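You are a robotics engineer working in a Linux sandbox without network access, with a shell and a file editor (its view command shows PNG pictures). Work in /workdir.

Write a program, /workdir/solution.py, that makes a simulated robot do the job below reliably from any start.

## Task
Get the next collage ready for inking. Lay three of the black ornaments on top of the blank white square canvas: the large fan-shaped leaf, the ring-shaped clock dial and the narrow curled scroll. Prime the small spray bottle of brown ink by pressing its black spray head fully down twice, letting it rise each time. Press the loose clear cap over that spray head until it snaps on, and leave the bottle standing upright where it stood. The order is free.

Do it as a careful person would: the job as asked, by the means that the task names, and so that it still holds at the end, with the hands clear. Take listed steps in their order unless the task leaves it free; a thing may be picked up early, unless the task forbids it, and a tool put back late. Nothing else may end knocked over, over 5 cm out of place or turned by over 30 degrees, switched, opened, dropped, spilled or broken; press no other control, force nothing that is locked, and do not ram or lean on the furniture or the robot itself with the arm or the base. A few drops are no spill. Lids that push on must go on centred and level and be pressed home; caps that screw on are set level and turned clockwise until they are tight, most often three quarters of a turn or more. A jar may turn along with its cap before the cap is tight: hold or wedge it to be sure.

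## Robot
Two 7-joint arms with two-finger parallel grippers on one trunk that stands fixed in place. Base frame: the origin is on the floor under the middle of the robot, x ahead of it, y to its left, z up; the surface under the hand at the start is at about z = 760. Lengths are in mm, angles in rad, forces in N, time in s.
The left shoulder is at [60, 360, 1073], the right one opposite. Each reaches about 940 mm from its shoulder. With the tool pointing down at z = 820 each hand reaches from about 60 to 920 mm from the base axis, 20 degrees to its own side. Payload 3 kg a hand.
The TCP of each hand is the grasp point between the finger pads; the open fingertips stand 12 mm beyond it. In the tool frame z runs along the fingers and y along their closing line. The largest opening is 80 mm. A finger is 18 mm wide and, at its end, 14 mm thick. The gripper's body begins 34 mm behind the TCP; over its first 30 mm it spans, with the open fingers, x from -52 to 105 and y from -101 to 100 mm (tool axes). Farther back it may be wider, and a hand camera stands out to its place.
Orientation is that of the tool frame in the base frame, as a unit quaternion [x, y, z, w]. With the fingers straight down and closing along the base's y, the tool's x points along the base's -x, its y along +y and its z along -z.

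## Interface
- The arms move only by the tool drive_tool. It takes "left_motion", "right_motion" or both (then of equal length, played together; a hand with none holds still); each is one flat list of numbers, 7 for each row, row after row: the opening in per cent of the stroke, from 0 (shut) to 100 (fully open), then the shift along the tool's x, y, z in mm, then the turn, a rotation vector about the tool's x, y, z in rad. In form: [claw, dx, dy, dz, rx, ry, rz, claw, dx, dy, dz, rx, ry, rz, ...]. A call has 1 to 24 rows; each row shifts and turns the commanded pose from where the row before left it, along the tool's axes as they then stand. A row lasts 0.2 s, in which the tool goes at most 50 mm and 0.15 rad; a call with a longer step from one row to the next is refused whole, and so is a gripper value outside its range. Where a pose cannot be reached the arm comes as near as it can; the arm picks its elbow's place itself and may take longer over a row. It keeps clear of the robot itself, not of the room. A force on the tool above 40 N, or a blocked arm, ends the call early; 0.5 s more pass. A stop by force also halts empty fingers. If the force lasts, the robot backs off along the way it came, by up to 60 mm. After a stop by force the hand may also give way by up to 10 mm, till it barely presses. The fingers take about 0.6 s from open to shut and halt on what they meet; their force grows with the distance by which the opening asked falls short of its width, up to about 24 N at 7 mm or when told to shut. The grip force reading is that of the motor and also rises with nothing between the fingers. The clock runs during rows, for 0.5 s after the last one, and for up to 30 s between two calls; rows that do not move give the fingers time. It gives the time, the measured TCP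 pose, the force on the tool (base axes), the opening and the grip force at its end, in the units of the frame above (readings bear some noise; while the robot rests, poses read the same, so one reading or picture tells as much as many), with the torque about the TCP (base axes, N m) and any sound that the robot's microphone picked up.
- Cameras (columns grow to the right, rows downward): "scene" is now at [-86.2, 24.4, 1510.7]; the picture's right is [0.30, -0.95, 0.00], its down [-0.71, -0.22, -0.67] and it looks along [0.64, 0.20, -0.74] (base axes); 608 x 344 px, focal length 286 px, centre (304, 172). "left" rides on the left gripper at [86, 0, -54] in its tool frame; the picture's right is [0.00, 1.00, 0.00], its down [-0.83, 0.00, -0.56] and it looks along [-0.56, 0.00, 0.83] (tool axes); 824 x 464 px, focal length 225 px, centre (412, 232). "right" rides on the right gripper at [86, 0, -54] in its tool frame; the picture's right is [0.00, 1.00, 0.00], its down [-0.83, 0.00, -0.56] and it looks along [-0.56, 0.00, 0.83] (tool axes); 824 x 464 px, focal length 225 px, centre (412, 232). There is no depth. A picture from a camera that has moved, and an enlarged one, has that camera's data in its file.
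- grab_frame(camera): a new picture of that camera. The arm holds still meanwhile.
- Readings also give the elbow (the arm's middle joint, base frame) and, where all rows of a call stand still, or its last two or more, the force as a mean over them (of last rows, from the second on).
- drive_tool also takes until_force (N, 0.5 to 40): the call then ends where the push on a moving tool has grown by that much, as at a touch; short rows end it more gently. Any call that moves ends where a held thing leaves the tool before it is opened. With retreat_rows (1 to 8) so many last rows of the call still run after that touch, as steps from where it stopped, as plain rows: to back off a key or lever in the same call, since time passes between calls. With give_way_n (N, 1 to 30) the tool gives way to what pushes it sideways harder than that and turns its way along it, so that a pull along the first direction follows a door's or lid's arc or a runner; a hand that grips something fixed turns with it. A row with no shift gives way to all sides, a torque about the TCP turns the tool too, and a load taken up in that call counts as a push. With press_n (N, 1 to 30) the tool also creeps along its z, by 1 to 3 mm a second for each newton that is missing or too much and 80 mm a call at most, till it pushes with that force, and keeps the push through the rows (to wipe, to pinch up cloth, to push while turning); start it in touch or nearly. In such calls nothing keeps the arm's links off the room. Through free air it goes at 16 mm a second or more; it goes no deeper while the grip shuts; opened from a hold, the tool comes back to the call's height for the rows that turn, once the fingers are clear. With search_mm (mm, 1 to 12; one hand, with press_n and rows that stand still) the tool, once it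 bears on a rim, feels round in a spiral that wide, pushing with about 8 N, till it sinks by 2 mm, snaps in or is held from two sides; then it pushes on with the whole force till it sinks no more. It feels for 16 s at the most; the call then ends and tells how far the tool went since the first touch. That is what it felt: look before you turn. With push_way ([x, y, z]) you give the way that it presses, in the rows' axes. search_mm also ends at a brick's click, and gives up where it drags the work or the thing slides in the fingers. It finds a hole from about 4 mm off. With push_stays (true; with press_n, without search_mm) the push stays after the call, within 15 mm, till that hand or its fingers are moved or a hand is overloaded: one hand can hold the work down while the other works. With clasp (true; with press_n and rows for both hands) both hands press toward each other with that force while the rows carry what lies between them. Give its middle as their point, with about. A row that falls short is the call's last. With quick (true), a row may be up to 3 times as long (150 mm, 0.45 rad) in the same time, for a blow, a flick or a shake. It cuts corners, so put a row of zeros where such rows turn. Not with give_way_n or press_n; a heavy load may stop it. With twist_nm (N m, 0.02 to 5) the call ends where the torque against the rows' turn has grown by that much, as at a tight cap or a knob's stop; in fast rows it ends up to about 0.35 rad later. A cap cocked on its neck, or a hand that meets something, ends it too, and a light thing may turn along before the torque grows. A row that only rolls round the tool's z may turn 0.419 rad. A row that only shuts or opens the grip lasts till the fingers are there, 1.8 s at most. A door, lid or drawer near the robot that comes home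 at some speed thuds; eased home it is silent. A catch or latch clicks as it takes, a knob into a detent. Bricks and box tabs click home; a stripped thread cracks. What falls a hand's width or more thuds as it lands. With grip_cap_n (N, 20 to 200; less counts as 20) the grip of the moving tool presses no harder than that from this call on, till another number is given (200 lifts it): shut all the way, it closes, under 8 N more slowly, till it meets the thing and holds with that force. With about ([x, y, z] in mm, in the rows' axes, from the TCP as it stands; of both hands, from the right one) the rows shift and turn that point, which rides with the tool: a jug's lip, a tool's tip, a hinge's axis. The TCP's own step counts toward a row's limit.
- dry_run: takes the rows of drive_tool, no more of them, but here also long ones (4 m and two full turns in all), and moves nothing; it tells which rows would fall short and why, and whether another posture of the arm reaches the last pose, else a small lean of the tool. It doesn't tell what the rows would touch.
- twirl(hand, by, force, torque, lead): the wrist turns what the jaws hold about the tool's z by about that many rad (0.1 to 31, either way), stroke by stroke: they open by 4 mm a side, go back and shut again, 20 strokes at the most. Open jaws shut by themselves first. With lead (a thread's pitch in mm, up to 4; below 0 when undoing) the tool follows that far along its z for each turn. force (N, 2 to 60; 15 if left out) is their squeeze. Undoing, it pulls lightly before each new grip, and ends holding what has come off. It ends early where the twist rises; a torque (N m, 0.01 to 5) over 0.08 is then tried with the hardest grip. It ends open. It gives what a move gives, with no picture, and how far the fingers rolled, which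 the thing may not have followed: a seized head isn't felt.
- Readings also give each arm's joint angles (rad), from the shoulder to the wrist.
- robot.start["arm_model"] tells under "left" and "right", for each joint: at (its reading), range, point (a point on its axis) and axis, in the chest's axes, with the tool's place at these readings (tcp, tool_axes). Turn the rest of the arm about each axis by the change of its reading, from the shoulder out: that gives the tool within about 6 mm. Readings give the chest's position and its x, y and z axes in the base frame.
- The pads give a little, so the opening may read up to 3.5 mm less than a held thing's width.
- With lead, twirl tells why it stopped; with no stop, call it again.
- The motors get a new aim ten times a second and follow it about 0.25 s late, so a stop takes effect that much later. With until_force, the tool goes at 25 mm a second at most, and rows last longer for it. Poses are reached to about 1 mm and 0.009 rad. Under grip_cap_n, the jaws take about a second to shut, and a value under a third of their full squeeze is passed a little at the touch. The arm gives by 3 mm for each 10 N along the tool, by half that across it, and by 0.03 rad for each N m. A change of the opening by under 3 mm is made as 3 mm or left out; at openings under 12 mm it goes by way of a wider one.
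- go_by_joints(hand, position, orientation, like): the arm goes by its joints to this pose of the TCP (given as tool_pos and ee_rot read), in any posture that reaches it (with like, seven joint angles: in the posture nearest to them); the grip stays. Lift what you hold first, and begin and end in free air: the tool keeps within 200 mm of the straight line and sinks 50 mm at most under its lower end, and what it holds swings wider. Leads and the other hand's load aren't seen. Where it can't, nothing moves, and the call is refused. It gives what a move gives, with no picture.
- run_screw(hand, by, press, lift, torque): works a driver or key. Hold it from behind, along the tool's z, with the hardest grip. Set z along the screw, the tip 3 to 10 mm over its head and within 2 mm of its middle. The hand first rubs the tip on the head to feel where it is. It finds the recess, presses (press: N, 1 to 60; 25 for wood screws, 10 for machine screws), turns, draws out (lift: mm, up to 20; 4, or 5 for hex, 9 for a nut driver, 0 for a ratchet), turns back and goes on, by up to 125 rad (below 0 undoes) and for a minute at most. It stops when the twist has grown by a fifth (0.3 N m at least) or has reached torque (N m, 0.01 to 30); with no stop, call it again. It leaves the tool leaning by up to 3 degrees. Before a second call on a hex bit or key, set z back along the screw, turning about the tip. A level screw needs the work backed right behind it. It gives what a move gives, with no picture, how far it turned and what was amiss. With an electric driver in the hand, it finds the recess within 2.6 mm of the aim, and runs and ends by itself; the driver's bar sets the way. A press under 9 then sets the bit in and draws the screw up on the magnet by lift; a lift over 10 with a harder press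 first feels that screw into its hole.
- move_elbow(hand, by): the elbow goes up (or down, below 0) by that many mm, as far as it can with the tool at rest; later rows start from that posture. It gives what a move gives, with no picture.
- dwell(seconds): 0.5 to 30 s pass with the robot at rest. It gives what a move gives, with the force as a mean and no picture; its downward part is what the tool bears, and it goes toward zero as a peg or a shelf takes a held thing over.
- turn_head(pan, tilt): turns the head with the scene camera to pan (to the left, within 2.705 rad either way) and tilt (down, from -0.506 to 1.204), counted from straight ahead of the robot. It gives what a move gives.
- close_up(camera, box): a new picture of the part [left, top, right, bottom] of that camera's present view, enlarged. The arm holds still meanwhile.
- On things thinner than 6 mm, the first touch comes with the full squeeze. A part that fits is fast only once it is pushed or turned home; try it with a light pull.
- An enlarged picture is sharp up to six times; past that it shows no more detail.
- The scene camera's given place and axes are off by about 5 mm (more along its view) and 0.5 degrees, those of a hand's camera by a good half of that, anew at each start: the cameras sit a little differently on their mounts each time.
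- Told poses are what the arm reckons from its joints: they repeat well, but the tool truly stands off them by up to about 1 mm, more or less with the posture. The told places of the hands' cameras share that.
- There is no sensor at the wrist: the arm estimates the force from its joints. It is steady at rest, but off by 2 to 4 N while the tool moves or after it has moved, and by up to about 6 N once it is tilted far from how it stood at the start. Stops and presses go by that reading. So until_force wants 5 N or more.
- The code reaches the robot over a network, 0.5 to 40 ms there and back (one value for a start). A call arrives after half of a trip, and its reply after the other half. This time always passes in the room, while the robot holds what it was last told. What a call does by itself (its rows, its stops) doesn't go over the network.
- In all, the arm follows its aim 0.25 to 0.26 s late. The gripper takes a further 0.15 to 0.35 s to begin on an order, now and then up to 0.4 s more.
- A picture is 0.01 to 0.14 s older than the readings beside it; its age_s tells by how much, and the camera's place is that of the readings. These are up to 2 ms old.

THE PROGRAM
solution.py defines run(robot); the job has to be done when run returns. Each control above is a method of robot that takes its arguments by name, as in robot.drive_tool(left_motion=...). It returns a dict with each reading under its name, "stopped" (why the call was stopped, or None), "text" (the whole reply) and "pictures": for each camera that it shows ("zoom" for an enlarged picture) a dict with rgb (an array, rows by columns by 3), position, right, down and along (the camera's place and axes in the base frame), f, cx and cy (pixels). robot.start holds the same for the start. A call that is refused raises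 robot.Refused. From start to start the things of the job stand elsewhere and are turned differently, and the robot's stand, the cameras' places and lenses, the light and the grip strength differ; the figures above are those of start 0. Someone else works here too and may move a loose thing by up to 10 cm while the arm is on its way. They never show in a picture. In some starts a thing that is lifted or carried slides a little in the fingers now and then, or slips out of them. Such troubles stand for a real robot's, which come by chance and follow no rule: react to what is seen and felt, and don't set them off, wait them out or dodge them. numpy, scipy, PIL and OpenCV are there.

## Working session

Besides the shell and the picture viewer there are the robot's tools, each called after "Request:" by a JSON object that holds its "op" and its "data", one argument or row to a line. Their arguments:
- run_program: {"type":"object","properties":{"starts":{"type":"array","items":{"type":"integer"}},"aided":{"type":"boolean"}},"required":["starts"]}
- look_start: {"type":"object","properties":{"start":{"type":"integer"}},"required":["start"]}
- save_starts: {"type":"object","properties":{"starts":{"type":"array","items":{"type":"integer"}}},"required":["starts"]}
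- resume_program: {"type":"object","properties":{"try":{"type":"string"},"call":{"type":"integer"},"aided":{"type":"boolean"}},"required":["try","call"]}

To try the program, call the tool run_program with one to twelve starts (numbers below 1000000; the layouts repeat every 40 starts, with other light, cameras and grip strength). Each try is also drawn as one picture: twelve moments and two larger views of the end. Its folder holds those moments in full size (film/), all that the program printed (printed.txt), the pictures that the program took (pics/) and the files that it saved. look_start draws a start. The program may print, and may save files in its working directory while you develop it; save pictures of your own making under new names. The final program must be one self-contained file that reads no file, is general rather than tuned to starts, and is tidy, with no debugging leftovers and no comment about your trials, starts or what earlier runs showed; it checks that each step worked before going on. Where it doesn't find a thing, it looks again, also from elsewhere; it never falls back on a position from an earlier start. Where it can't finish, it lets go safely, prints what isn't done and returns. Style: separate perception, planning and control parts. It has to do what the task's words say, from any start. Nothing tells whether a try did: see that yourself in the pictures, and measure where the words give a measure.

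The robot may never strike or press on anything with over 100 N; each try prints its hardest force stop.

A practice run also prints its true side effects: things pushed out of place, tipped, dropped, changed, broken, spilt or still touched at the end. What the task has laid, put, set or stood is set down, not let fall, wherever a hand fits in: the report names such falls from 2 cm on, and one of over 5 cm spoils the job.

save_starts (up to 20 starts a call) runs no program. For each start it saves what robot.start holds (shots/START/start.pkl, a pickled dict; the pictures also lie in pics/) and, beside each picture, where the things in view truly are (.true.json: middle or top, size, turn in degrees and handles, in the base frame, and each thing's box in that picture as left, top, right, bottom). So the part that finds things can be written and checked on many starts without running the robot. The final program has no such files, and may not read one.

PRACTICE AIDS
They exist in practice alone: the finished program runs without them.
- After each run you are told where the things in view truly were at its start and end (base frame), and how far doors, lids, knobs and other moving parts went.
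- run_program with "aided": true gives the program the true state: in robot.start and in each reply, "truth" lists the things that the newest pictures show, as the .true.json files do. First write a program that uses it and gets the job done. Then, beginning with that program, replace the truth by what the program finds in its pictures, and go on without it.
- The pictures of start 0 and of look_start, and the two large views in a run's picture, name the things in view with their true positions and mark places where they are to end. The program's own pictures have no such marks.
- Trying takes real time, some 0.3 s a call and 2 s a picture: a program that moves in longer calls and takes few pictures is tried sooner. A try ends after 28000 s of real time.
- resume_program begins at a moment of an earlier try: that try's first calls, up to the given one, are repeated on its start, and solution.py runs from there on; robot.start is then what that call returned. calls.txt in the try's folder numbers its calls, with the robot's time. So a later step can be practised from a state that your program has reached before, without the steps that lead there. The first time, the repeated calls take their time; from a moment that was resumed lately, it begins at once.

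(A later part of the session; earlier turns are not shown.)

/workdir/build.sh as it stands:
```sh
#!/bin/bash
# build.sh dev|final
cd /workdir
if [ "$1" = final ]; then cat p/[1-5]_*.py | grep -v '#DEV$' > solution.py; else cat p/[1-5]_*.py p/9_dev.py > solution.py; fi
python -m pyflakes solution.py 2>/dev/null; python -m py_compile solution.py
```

View /workdir/v/a.png

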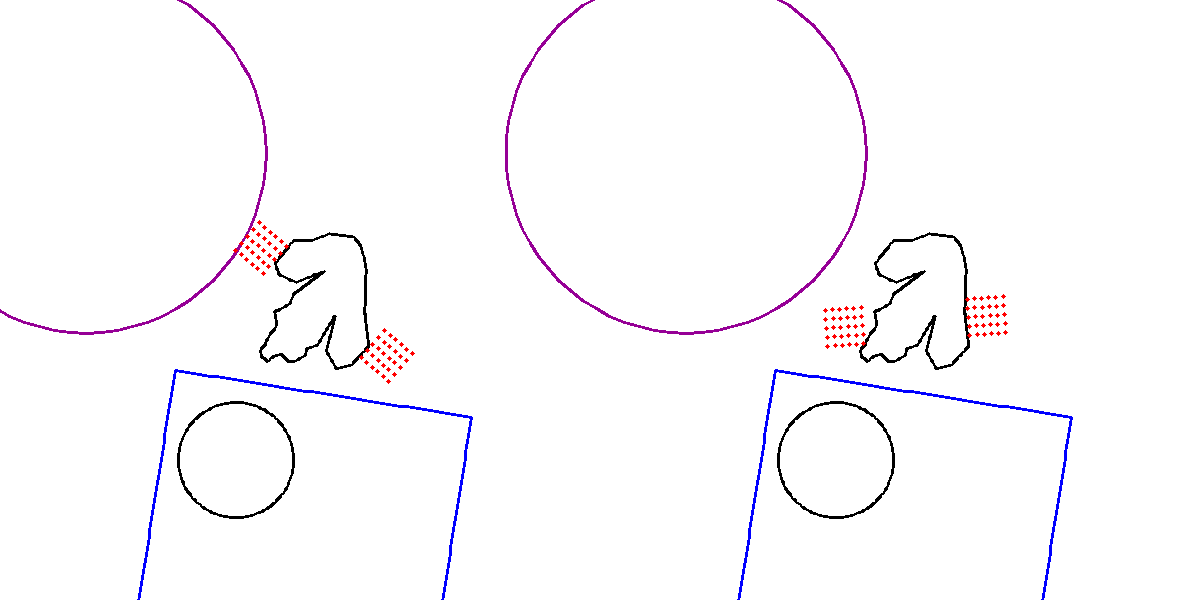

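```bash
cd /workdir; ./build.sh dev
```

```text
(no output)
```

Request:
{"op": "run_program", "data": {
  "starts": [66,106,146,70,110,94,134,61,63,71],
  "aided": true
}}

```text
start 66: the program ran to its end; ended at 404 s after 272 calls; force stops 0; side effects: none; picture: runs/052_start66/film.png
truly, at the start (base frame, mm): acanthus leaf ornament middle [682.0, 122.0, 764.0], turned -90.0 degrees; blank canvas middle [403.0, 263.0, 768.0], turned -99.0 degrees; clock dial ornament middle [595.0, 69.0, 763.0], turned 130.0 degrees; scroll ornament middle [700.0, 42.0, 763.0], turned -90.0 degrees; brown ink mister pump collar middle [420.0, -70.0, 806.0], turned -90.0 degrees; paper violet middle [558.0, 342.0, 789.0], turned -90.0 degrees; paper violet middle [616.0, 328.0, 789.0], turned -90.0 degrees; paper violet middle [593.0, 371.0, 789.0], turned -90.0 degrees; paper violet middle [556.0, 398.0, 789.0], turned -90.0 degrees; trinket dish middle [593.0, 371.0, 782.0], turned -90.0 degrees; pressed sisal pad middle [593.0, 371.0, 774.0], turned -90.0 degrees; paper violet middle [639.0, 376.0, 789.0], turned -90.0 degrees; paper violet middle [604.0, 416.0, 789.0], turned -90.0 degrees; teal ink mister spray head middle [580.0, -380.0, 859.0], slid to -0.0 (shut 0.0, open 5.0); teal ink mister clear overcap middle [580.0, -380.0, 856.0], turned -90.0 degrees; teal ink mister pump collar middle [580.0, -380.0, 806.0], turned -90.0 degrees
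truly, at the end (base frame, mm): acanthus leaf ornament middle [433.0, 221.0, 779.0], turned -161.0 degrees; blank canvas middle [403.0, 263.0, 768.0], turned -99.0 degrees; clock dial ornament middle [444.0, 293.0, 778.0], turned 135.0 degrees; scroll ornament middle [383.0, 319.0, 779.0], turned -73.0 degrees; brown ink mister pump collar middle [418.0, -71.0, 806.0], turned -90.0 degrees
truly, parts that move: teal ink mister spray head slides from 0 (shut) to 5 (open) mm: -0 at the start, -0 to -0 on the way, -0 at the end; water mister spray head slides from 0 (shut) to 5 (open) mm: -0 at the start, -0 to -0 on the way, -0 at the end; brown ink mister spray head slides from 0 (shut) to 5 (open) mm: -0 at the start, -0 to 5 on the way, -0 at the end

start 106: the program ran to its end; ended at 449 s after 331 calls; force stops 0; side effects: none; picture: runs/052_start106/film.png
truly, at the start (base frame, mm): acanthus leaf ornament middle [682.0, 122.0, 764.0], turned -90.0 degrees; blank canvas middle [403.0, 263.0, 768.0], turned -99.0 degrees; clock dial ornament middle [595.0, 69.0, 763.0], turned 130.0 degrees; scroll ornament middle [700.0, 42.0, 763.0], turned -90.0 degrees; brown ink mister pump collar middle [420.0, -70.0, 806.0], turned -90.0 degrees; teal ink mister spray head middle [580.0, -380.0, 859.0], slid to -0.0 (shut 0.0, open 5.0); teal ink mister clear overcap middle [580.0, -380.0, 856.0], turned -90.0 degrees; filigree diamond ornament middle [650.0, -210.0, 762.0], turned -90.0 degrees; teal ink mister pump collar middle [580.0, -380.0, 806.0], turned -90.0 degrees; keyhole ornament middle [650.0, -150.0, 763.0], turned -90.0 degrees; teal ink mister middle [580.0, -380.0, 797.0], turned -90.0 degrees; paper violet middle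 [616.0, 328.0, 789.0], turned -90.0 degrees; paper violet middle [558.0, 342.0, 789.0], turned -90.0 degrees; paper blossom middle [800.0, -125.0, 783.0], turned -90.0 degrees; gold wax tin lid middle [826.0, -234.0, 778.0], turned -90.0 degrees; paper violet middle [593.0, 371.0, 789.0], turned -90.0 degrees
truly, at the end (base frame, mm): acanthus leaf ornament middle [373.0, 305.0, 779.0], turned 19.0 degrees; blank canvas middle [403.0, 263.0, 768.0], turned -99.0 degrees; clock dial ornament middle [444.0, 292.0, 778.0], turned 135.0 degrees; scroll ornament middle [436.0, 206.0, 779.0], turned -59.0 degrees; brown ink mister pump collar middle [420.0, -71.0, 806.0], turned -91.0 degrees
truly, parts that move: teal ink mister spray head slides from 0 (shut) to 5 (open) mm: -0 at the start, -0 to -0 on the way, -0 at the end; water mister spray head slides from 0 (shut) to 5 (open) mm: -0 at the start, -0 to -0 on the way, -0 at the end; brown ink mister spray head slides from 0 (shut) to 5 (open) mm: -0 at the start, -0 to 5 on the way, -0 at the end

start 146: the program ran to its end; ended at 392 s after 271 calls; force stops 0; side effects: none; picture: runs/052_start146/film.png
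truly, at the start (base frame, mm): acanthus leaf ornament middle [682.0, 122.0, 764.0], turned -90.0 degrees; blank canvas middle [403.0, 263.0, 768.0], turned -99.0 degrees; clock dial ornament middle [595.0, 69.0, 763.0], turned 130.0 degrees; scroll ornament middle [700.0, 42.0, 763.0], turned -90.0 degrees; brown ink mister pump collar middle [420.0, -70.0, 806.0], turned -90.0 degrees; teal ink mister spray head middle [580.0, -380.0, 859.0], slid to -0.0 (shut 0.0, open 5.0); teal ink mister clear overcap middle [580.0, -380.0, 856.0], turned -90.0 degrees; paper violet middle [558.0, 342.0, 789.0], turned -90.0 degrees; paper violet middle [616.0, 328.0, 789.0], turned -90.0 degrees; paper violet middle [593.0, 371.0, 789.0], turned -90.0 degrees; paper violet middle [556.0, 398.0, 789.0], turned -90.0 degrees; teal ink mister pump collar middle [580.0, -380.0, 806.0], turned -90.0 degrees; trinket dish middle [593.0, 371.0, 782.0], turned -90.0 degrees; paper violet middle [639.0, 376.0, 789.0], turned -90.0 degrees; pressed sisal pad middle [593.0, 371.0, 774.0], turned -90.0 degrees; paper violet middle [604.0, 416.0, 789.0], turned -90.0 degrees
truly, at the end (base frame, mm): acanthus leaf ornament middle [374.0, 304.0, 779.0], turned 20.0 degrees; blank canvas middle [403.0, 263.0, 768.0], turned -99.0 degrees; clock dial ornament middle [445.0, 292.0, 778.0], turned 136.0 degrees; scroll ornament middle [435.0, 206.0, 779.0], turned -58.0 degrees; brown ink mister pump collar middle [418.0, -71.0, 806.0], turned -90.0 degrees
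truly, parts that move: teal ink mister spray head slides from 0 (shut) to 5 (open) mm: -0 at the start, -0 to -0 on the way, -0 at the end; water mister spray head slides from 0 (shut) to 5 (open) mm: -0 at the start, -0 to -0 on the way, -0 at the end; brown ink mister spray head slides from 0 (shut) to 5 (open) mm: -0 at the start, -0 to 5 on the way, -0 at the end

start 70: the program ran to its end; ended at 471 s after 354 calls; force stops 0; side effects: none; picture: runs/052_start70/film.png
truly, at the start (base frame, mm): acanthus leaf ornament middle [732.0, 122.0, 764.0], turned -90.0 degrees; blank canvas middle [457.0, 281.0, 768.0], turned -89.0 degrees; clock dial ornament middle [724.0, 0.0, 763.0], turned -92.0 degrees; scroll ornament middle [750.0, 42.0, 763.0], turned -90.0 degrees; brown ink mister spray head middle [470.0, -70.0, 859.0], slid to -0.0 (shut 0.0, open 5.0); brown ink mister pump collar middle [470.0, -70.0, 806.0], turned -90.0 degrees; paper violet middle [608.0, 342.0, 789.0], turned -90.0 degrees; paper violet middle [665.0, 328.0, 789.0], turned -90.0 degrees; paper violet middle [643.0, 372.0, 789.0], turned -90.0 degrees; trinket dish middle [643.0, 372.0, 782.0], turned -90.0 degrees; paper violet middle [606.0, 398.0, 789.0], turned -90.0 degrees; paper violet middle [689.0, 376.0, 789.0], turned -90.0 degrees; pressed sisal pad middle [643.0, 372.0, 774.0], turned -90.0 degrees; paper violet middle [654.0, 416.0, 789.0], turned -90.0 degrees; cloud cut-out middle [738.0, 332.0, 760.0], turned -90.0 degrees; stout mushroom cut-out middle [759.0, 269.0, 761.0], turned -90.0 degrees
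truly, at the end (base frame, mm): acanthus leaf ornament middle [493.0, 319.0, 779.0], turned -60.0 degrees; blank canvas middle [457.0, 281.0, 768.0], turned -89.0 degrees; clock dial ornament middle [493.0, 246.0, 778.0], turned -92.0 degrees; scroll ornament middle [418.0, 323.0, 779.0], turned -98.0 degrees; brown ink mister pump collar middle [469.0, -68.0, 806.0], turned -89.0 degrees
truly, parts that move: brown ink mister spray head slides from 0 (shut) to 5 (open) mm: -0 at the start, -0 to 5 on the way, -0 at the end; teal ink mister spray head slides from 0 (shut) to 5 (open) mm: -0 at the start, -0 to -0 on the way, -0 at the end

start 110: the program ran to its end; ended at 446 s after 312 calls; force stops 0; side effects: none; picture: runs/052_start110/film.png
truly, at the start (base frame, mm): acanthus leaf ornament middle [732.0, 122.0, 764.0], turned -90.0 degrees; blank canvas middle [457.0, 281.0, 768.0], turned -89.0 degrees; clock dial ornament middle [724.0, 0.0, 763.0], turned -92.0 degrees; scroll ornament middle [750.0, 42.0, 763.0], turned -90.0 degrees; brown ink mister spray head middle [470.0, -70.0, 859.0], slid to -0.0 (shut 0.0, open 5.0); brown ink mister pump collar middle [470.0, -70.0, 806.0], turned -90.0 degrees; teal ink mister spray head middle [630.0, -380.0, 859.0], slid to -0.0 (shut 0.0, open 5.0); teal ink mister clear overcap middle [630.0, -380.0, 856.0], turned -90.0 degrees; teal ink mister pump collar middle [630.0, -380.0, 806.0], turned -90.0 degrees; paper violet middle [608.0, 342.0, 789.0], turned -90.0 degrees; teal ink mister middle [630.0, -380.0, 797.0], turned -90.0 degrees; filigree diamond ornament middle [700.0, -210.0, 762.0], turned -90.0 degrees; paper violet middle [666.0, 328.0, 789.0], turned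 -90.0 degrees; paper violet middle [643.0, 371.0, 789.0], turned -90.0 degrees; paper violet middle [606.0, 398.0, 789.0], turned -90.0 degrees; trinket dish middle [643.0, 371.0, 782.0], turned -90.0 degrees
truly, at the end (base frame, mm): acanthus leaf ornament middle [494.0, 317.0, 779.0], turned -60.0 degrees; blank canvas middle [457.0, 281.0, 768.0], turned -89.0 degrees; clock dial ornament middle [492.0, 245.0, 778.0], turned -89.0 degrees; scroll ornament middle [418.0, 324.0, 779.0], turned -98.0 degrees; brown ink mister spray head middle [469.0, -73.0, 859.0], slid to -0.0 (shut 0.0, open 5.0); brown ink mister pump collar middle [469.0, -73.0, 806.0], turned -90.0 degrees
truly, parts that move: brown ink mister spray head slides from 0 (shut) to 5 (open) mm: -0 at the start, -0 to 5 on the way, -0 at the end; teal ink mister spray head slides from 0 (shut) to 5 (open) mm: -0 at the start, -0 to -0 on the way, -0 at the end; water mister spray head slides from 0 (shut) to 5 (open) mm: -0 at the start, -0 to -0 on the way, -0 at the end

start 94: the program ran to its end; ended at 408 s after 283 calls; force stops 0; side effects: none; picture: runs/052_start94/film.png
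truly, at the start (base frame, mm): acanthus leaf ornament middle [682.0, 122.0, 764.0], turned -90.0 degrees; blank canvas middle [383.0, 309.0, 768.0], turned -122.0 degrees; clock dial ornament middle [748.0, 163.0, 763.0], turned -78.0 degrees; scroll ornament middle [700.0, 42.0, 763.0], turned -90.0 degrees; brown ink mister pump collar middle [420.0, -70.0, 806.0], turned -90.0 degrees; paper violet middle [616.0, 328.0, 789.0], turned -90.0 degrees; paper violet middle [558.0, 342.0, 789.0], turned -90.0 degrees; teal ink mister spray head middle [580.0, -380.0, 859.0], slid to -0.0 (shut 0.0, open 5.0); teal ink mister clear overcap middle [580.0, -380.0, 856.0], turned -90.0 degrees; paper violet middle [593.0, 371.0, 789.0], turned -90.0 degrees; paper violet middle [639.0, 376.0, 789.0], turned -90.0 degrees; trinket dish middle [593.0, 371.0, 782.0], turned -90.0 degrees; pressed sisal pad middle [593.0, 371.0, 774.0], turned -90.0 degrees; paper violet middle [556.0, 398.0, 789.0], turned -90.0 degrees; teal ink mister pump collar middle [580.0, -380.0, 806.0], turned -90.0 degrees; paper violet middle [604.0, 416.0, 789.0], turned -90.0 degrees
truly, at the end (base frame, mm): acanthus leaf ornament middle [369.0, 358.0, 779.0], turned -1.0 degrees; blank canvas middle [383.0, 309.0, 768.0], turned -122.0 degrees; clock dial ornament middle [433.0, 320.0, 778.0], turned -79.0 degrees; scroll ornament middle [391.0, 243.0, 779.0], turned -78.0 degrees; brown ink mister pump collar middle [420.0, -70.0, 806.0], turned -91.0 degrees
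truly, parts that move: teal ink mister spray head slides from 0 (shut) to 5 (open) mm: -0 at the start, -0 to -0 on the way, -0 at the end; water mister spray head slides from 0 (shut) to 5 (open) mm: -0 at the start, -0 to -0 on the way, -0 at the end; brown ink mister spray head slides from 0 (shut) to 5 (open) mm: -0 at the start, -0 to 5 on the way, -0 at the end

start 134: the program ran to its end; ended at 402 s after 269 calls; force stops 0; side effects: none; picture: runs/052_start134/film.png
truly, at the start (base frame, mm): acanthus leaf ornament middle [682.0, 122.0, 764.0], turned -90.0 degrees; blank canvas middle [383.0, 309.0, 768.0], turned -122.0 degrees; clock dial ornament middle [748.0, 163.0, 763.0], turned -78.0 degrees; scroll ornament middle [700.0, 42.0, 763.0], turned -90.0 degrees; brown ink mister pump collar middle [420.0, -70.0, 806.0], turned -90.0 degrees; teal ink mister spray head middle [580.0, -380.0, 859.0], slid to -0.0 (shut 0.0, open 5.0); teal ink mister clear overcap middle [580.0, -380.0, 856.0], turned -90.0 degrees; teal ink mister pump collar middle [580.0, -380.0, 806.0], turned -90.0 degrees; paper violet middle [558.0, 342.0, 789.0], turned -90.0 degrees; filigree diamond ornament middle [650.0, -210.0, 762.0], turned -90.0 degrees; paper violet middle [616.0, 328.0, 789.0], turned -90.0 degrees; paper violet middle [593.0, 371.0, 789.0], turned -90.0 degrees; keyhole ornament middle [650.0, -150.0, 763.0], turned -90.0 degrees; paper violet middle [556.0, 398.0, 789.0], turned -90.0 degrees; teal ink mister middle [580.0, -380.0, 797.0], turned -90.0 degrees; paper violet middle [639.0, 376.0, 789.0], turned -90.0 degrees
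truly, at the end (base frame, mm): acanthus leaf ornament middle [371.0, 360.0, 779.0], turned 1.0 degrees; blank canvas middle [383.0, 309.0, 768.0], turned -122.0 degrees; clock dial ornament middle [433.0, 321.0, 778.0], turned -78.0 degrees; scroll ornament middle [392.0, 245.0, 779.0], turned -78.0 degrees; brown ink mister pump collar middle [419.0, -71.0, 806.0], turned -90.0 degrees
truly, parts that move: teal ink mister spray head slides from 0 (shut) to 5 (open) mm: -0 at the start, -0 to -0 on the way, -0 at the end; water mister spray head slides from 0 (shut) to 5 (open) mm: -0 at the start, -0 to -0 on the way, -0 at the end; brown ink mister spray head slides from 0 (shut) to 5 (open) mm: -0 at the start, -0 to 5 on the way, -0 at the end

start 61: the program ran to its end; ended at 397 s after 274 calls; force stops 0; side effects: none; picture: runs/052_start61/film.png
truly, at the start (base frame, mm): acanthus leaf ornament middle [732.0, 172.0, 764.0], turned -90.0 degrees; blank canvas middle [400.0, 134.0, 768.0], turned 114.0 degrees; clock dial ornament middle [648.0, 65.0, 763.0], turned -142.0 degrees; scroll ornament middle [750.0, 92.0, 763.0], turned -90.0 degrees; brown ink mister spray head middle [470.0, -20.0, 859.0], slid to -0.0 (shut 0.0, open 5.0); brown ink mister pump collar middle [470.0, -20.0, 806.0], turned -90.0 degrees; teal ink mister spray head middle [630.0, -330.0, 859.0], slid to -0.0 (shut 0.0, open 5.0); teal ink mister clear overcap middle [630.0, -330.0, 856.0], turned -90.0 degrees; teal ink mister pump collar middle [630.0, -330.0, 806.0], turned -90.0 degrees; teal ink mister middle [630.0, -330.0, 797.0], turned -90.0 degrees; filigree diamond ornament middle [700.0, -160.0, 762.0], turned -90.0 degrees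; keyhole ornament middle [700.0, -100.0, 763.0], turned -90.0 degrees; paper violet middle [608.0, 392.0, 789.0], turned -90.0 degrees; felt wax dauber middle [600.0, -430.0, 793.0], turned -90.0 degrees; brown ink mister clear overcap middle [440.0, -120.0, 775.0], turned -90.0 degrees; paper violet middle [665.0, 378.0, 789.0], turned -90.0 degrees
truly, at the end (base frame, mm): acanthus leaf ornament middle [349.0, 157.0, 779.0], turned 150.0 degrees; blank canvas middle [400.0, 134.0, 768.0], turned 114.0 degrees; clock dial ornament middle [447.0, 114.0, 778.0], turned -142.0 degrees; scroll ornament middle [434.0, 185.0, 779.0], turned -134.0 degrees; brown ink mister spray head middle [469.0, -23.0, 859.0], slid to -0.0 (shut 0.0, open 5.0); brown ink mister pump collar middle [469.0, -23.0, 806.0], turned -90.0 degrees
truly, parts that move: brown ink mister spray head slides from 0 (shut) to 5 (open) mm: -0 at the start, -0 to 5 on the way, -0 at the end; teal ink mister spray head slides from 0 (shut) to 5 (open) mm: -0 at the start, -0 to -0 on the way, -0 at the end; water mister spray head slides from 0 (shut) to 5 (open) mm: -0 at the start, -0 to -0 on the way, -0 at the end

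start 63: the program ran to its end; ended at 435 s after 291 calls; force stops 0; side effects: none; picture: runs/052_start63/film.png
truly, at the start (base frame, mm): acanthus leaf ornament middle [732.0, 72.0, 764.0], turned -90.0 degrees; blank canvas middle [415.0, 44.0, 768.0], turned 27.0 degrees; clock dial ornament middle [705.0, -43.0, 763.0], turned -65.0 degrees; scroll ornament middle [750.0, -8.0, 763.0], turned -90.0 degrees; brown ink mister spray head middle [470.0, -120.0, 859.0], slid to -0.0 (shut 0.0, open 5.0); brown ink mister pump collar middle [470.0, -120.0, 806.0], turned -90.0 degrees; teal ink mister spray head middle [630.0, -430.0, 859.0], slid to -0.0 (shut 0.0, open 5.0); teal ink mister clear overcap middle [630.0, -430.0, 856.0], turned -90.0 degrees; paper violet middle [665.0, 278.0, 789.0], turned -90.0 degrees; brown ink mister clear overcap middle [440.0, -220.0, 775.0], turned -90.0 degrees; teal ink mister pump collar middle [630.0, -430.0, 806.0], turned -90.0 degrees; paper violet middle [608.0, 292.0, 789.0], turned -90.0 degrees; stout mushroom cut-out middle [759.0, 219.0, 761.0], turned -90.0 degrees; paint-stained paper sheet middle [734.0, 30.0, 762.0], its own corners [[582.0, 130.0, 761.0], [590.0, -80.0, 761.0], [878.0, -64.0, 778.0], [879.0, 141.0, 765.0]], 100% lying open; brown ink mister middle [470.0, -120.0, 797.0], turned -90.0 degrees; tall mushroom cut-out middle [784.0, 224.0, 761.0], turned -90.0 degrees
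truly, at the end (base frame, mm): acanthus leaf ornament middle [464.0, 27.0, 779.0], turned -120.0 degrees; blank canvas middle [415.0, 44.0, 768.0], turned 27.0 degrees; clock dial ornament middle [430.0, 94.0, 778.0], turned -65.0 degrees; scroll ornament middle [363.0, 76.0, 779.0], turned -38.0 degrees; brown ink mister pump collar middle [467.0, -122.0, 806.0], turned -89.0 degrees
truly, parts that move: brown ink mister spray head slides from 0 (shut) to 5 (open) mm: -0 at the start, -0 to 5 on the way, -0 at the end; teal ink mister spray head slides from 0 (shut) to 5 (open) mm: -0 at the start, -0 to -0 on the way, -0 at the end; water mister spray head slides from 0 (shut) to 5 (open) mm: -0 at the start, -0 to -0 on the way, -0 at the end; heat tool switch slides from 0 (shut) to 8 (open) mm: 0 at the start, 0 to 0 on the way, 0 at the end

start 71: the program ran to its end; ended at 419 s after 300 calls; force stops 0; side effects: none; picture: runs/052_start71/film.png
truly, at the start (base frame, mm): acanthus leaf ornament middle [682.0, 122.0, 764.0], turned -90.0 degrees; blank canvas middle [403.0, 51.0, 768.0], turned 88.0 degrees; clock dial ornament middle [642.0, 48.0, 763.0], turned 142.0 degrees; scroll ornament middle [700.0, 42.0, 763.0], turned -90.0 degrees; brown ink mister spray head middle [420.0, -70.0, 859.0], slid to -0.0 (shut 0.0, open 5.0); brown ink mister pump collar middle [420.0, -70.0, 806.0], turned -90.0 degrees; teal ink mister spray head middle [580.0, -380.0, 859.0], slid to -0.0 (shut 0.0, open 5.0); teal ink mister clear overcap middle [580.0, -380.0, 856.0], turned -90.0 degrees; teal ink mister pump collar middle [580.0, -380.0, 806.0], turned -90.0 degrees; paper violet middle [558.0, 342.0, 789.0], turned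 -90.0 degrees; teal ink mister middle [580.0, -380.0, 797.0], turned -90.0 degrees; paper violet middle [616.0, 328.0, 789.0], turned -90.0 degrees; filigree diamond ornament middle [650.0, -210.0, 762.0], turned -90.0 degrees; paper violet middle [593.0, 371.0, 789.0], turned -90.0 degrees; keyhole ornament middle [650.0, -150.0, 763.0], turned -90.0 degrees; paper violet middle [556.0, 398.0, 789.0], turned -90.0 degrees
truly, at the end (base frame, mm): acanthus leaf ornament middle [372.0, 91.0, 779.0], turned -72.0 degrees; blank canvas middle [403.0, 51.0, 768.0], turned 88.0 degrees; clock dial ornament middle [442.0, 86.0, 778.0], turned 133.0 degrees; scroll ornament middle [355.0, 8.0, 779.0], turned -128.0 degrees; brown ink mister spray head middle [418.0, -74.0, 859.0], slid to -0.0 (shut 0.0, open 5.0); brown ink mister pump collar middle [418.0, -74.0, 806.0], turned -91.0 degrees
truly, parts that move: brown ink mister spray head slides from 0 (shut) to 5 (open) mm: -0 at the start, -0 to 5 on the way, -0 at the end; teal ink mister spray head slides from 0 (shut) to 5 (open) mm: -0 at the start, -0 to -0 on the way, -0 at the end; water mister spray head slides from 0 (shut) to 5 (open) mm: -0 at the start, -0 to -0 on the way, -0 at the end
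```

```bash
cd /workdir && ./build.sh final && wc -l solution.py && awk 'length>120' solution.py | head; grep -nE "log\(|true|keep\(|note\(|STATE|finish" solution.py | head -20; python -m pyflakes solution.py 2>&1 | head; ls runs | tail -8
```

```text
1723 solution.py
265:    level = blur(np.log(grey(image) + 25.0), 0.4 * width / step)
497:    level = blur(np.log(grey(image) + 10.0), sigma / step)
python3.13: No module named pyflakes
052_start134
052_start146
052_start61
052_start63
052_start66
052_start70
052_start71
052_start94
```

```bash
cd /workdir && cat lg.sh; cat chk.py; cat build.sh
```

```text
#!/bin/bash
# lg.sh [grep pattern] [lines] [cols]: logs of the last run call
cd /workdir; n=$(ls -d runs/* | tail -1 | cut -d_ -f1)
for d in ${n}_start*; do echo == $d $(tail -1 $d/log.txt | cut -c1-40) $(cat $d/printed.txt | tail -3); grep "${1:-TROUBLE\|!!.*reach\|!!.*left the\|!!.*thud\|!!.*limit\| hold \| slid \| pressed\|head touch\|doubted}" $d/log.txt | cut -c1-${3:-130} | head -${2:-40}; done
# chk.py GLOB: the last close views of the bottle and the canvas in each try
from lib import *
ims=[]
for d in sorted(glob.glob(sys.argv[1])):
    files=sorted(glob.glob(d+'/pics/*_zoom.png'),key=lambda f:int(os.path.basename(f).split('_')[0]))
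    V=[]
    for f in files:
        j,rgb=pic(f); v=View.from_picture(dict(j,rgb=rgb)); v.n=int(os.path.basename(f).split('_')[0]); V.append(v)
    mid=lambda v,z:v.on_plane(np.array(v.rgb.shape[1::-1])/2,z)
    # bottle: the spot that the small close-ups of the spigot look at
    close=[v for v in V if 900<v.position[2]<945 and v.focal>850]
    last=close[-1]; spot=mid(last,843.)
    after=[v for v in V if v.n>last.n][0]
    p=after.project(at_height(spot,835.)); 
    a=gam(cv2.resize(after.rgb,None,fx=.62,fy=.62,interpolation=cv2.INTER_AREA),.7)[:,120:390]; print(d,last.n,after.n,spot.round(),len(close))
    big=[v for v in V if abs(v.position[2]-1060)<8 and v.n>last.n][-1]
    b=cv2.resize(big.rgb,None,fx=.62,fy=.62,interpolation=cv2.INTER_AREA)[:,90:420].astype(float)
    im=np.ascontiguousarray(np.hstack([a,b]).astype(np.uint8)); cv2.putText(im,d.split('_')[-1],(4,20),0,.7,(255,0,0),2); ims.append(im)
save('v/a.png',tile(ims,2))
#!/bin/bash
# build.sh dev|final
cd /workdir
if [ "$1" = final ]; then cat p/[1-5]_*.py | grep -v '#DEV$' > solution.py; else cat p/[1-5]_*.py p/9_dev.py > solution.py; fi
python -m pyflakes solution.py 2>/dev/null; python -m py_compile solution.py
```

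```bash
cd /workdir && ./lg.sh | head -120
```

```text
== runs/052_start106 449 end 1.12
160 pressed -0.57 17.10 False
183 pressed 0.90 12.20 False
197 pressed 0.49 13.00 False
209 pressed 1.00 10.40 False
226 pressed 7.99 17.00 True
311    !! left (595.10 69.40 774.10) stopped in row 2 (left hand): the held thing left the tool; the commanded pose is now the mea
== runs/052_start110 446 end 1.32
168 pressed 0.59 10.20 False
185 pressed 7.60 21.30 True
274 TROUBLE lay the fingers do not close on the dial
302    !! left (727.50 -24.40 777.70) stopped in row 1 (left hand): the held thing left the tool; the commanded pose is now the me
== runs/052_start134 402 end 1.08
169 pressed 7.40 14.40 True
== runs/052_start146 392 end 1.16
164 pressed 7.40 17.80 True
253    !! left (595.40 69.20 777.70) stopped in row 1 (left hand): the held thing left the tool; the commanded pose is now the mea
== runs/052_start61 397 end 0.83
176 pressed 7.60 18.90 True
260    !! left (648.60 66.10 774.60) stopped in row 1 (left hand): the held thing left the tool; the commanded pose is now the mea
== runs/052_start63 434 end 0.81
181 pressed 7.51 17.30 True
278    !! right (704.70 -44.50 773.80) stopped in row 2 (right hand): the held thing left the tool; the commanded pose is now the 
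== runs/052_start66 404 end 2.07
172 pressed 7.70 14.60 True
262    !! left (595.20 68.30 777.90) stopped in row 1 (left hand): the held thing left the tool; the commanded pose is now the mea
== runs/052_start70 471 end 0.91
168 pressed 1.39 16.30 False
180 pressed 1.20 11.90 False
202 pressed 1.59 19.50 False
222 pressed 3.28 30.60 False
241 pressed 9.50 16.20 True
== runs/052_start71 419 end 0.95
159 pressed 1.20 19.70 False
173 pressed 0.60 16.90 False
192 pressed 8.00 22.20 True
== runs/052_start94 408 end 0.99
155 pressed 0.90 16.10 False
174 pressed 7.90 17.30 True
```

```bash
cd /workdir && python chk.py 'runs/047_*'
```

```text
runs/047_start26 172 205 [419. -76.] 3
runs/047_start27 133 172 [473. -76.] 1
runs/047_start28 130 165 [418. -76.] 1
runs/047_start29 131 168 [ 466. -121.] 2
runs/047_start30 138 174 [470. -72.] 1
runs/047_start31 129 167 [419. -72.] 1
runs/047_start32 132 169 [467. -74.] 1
```

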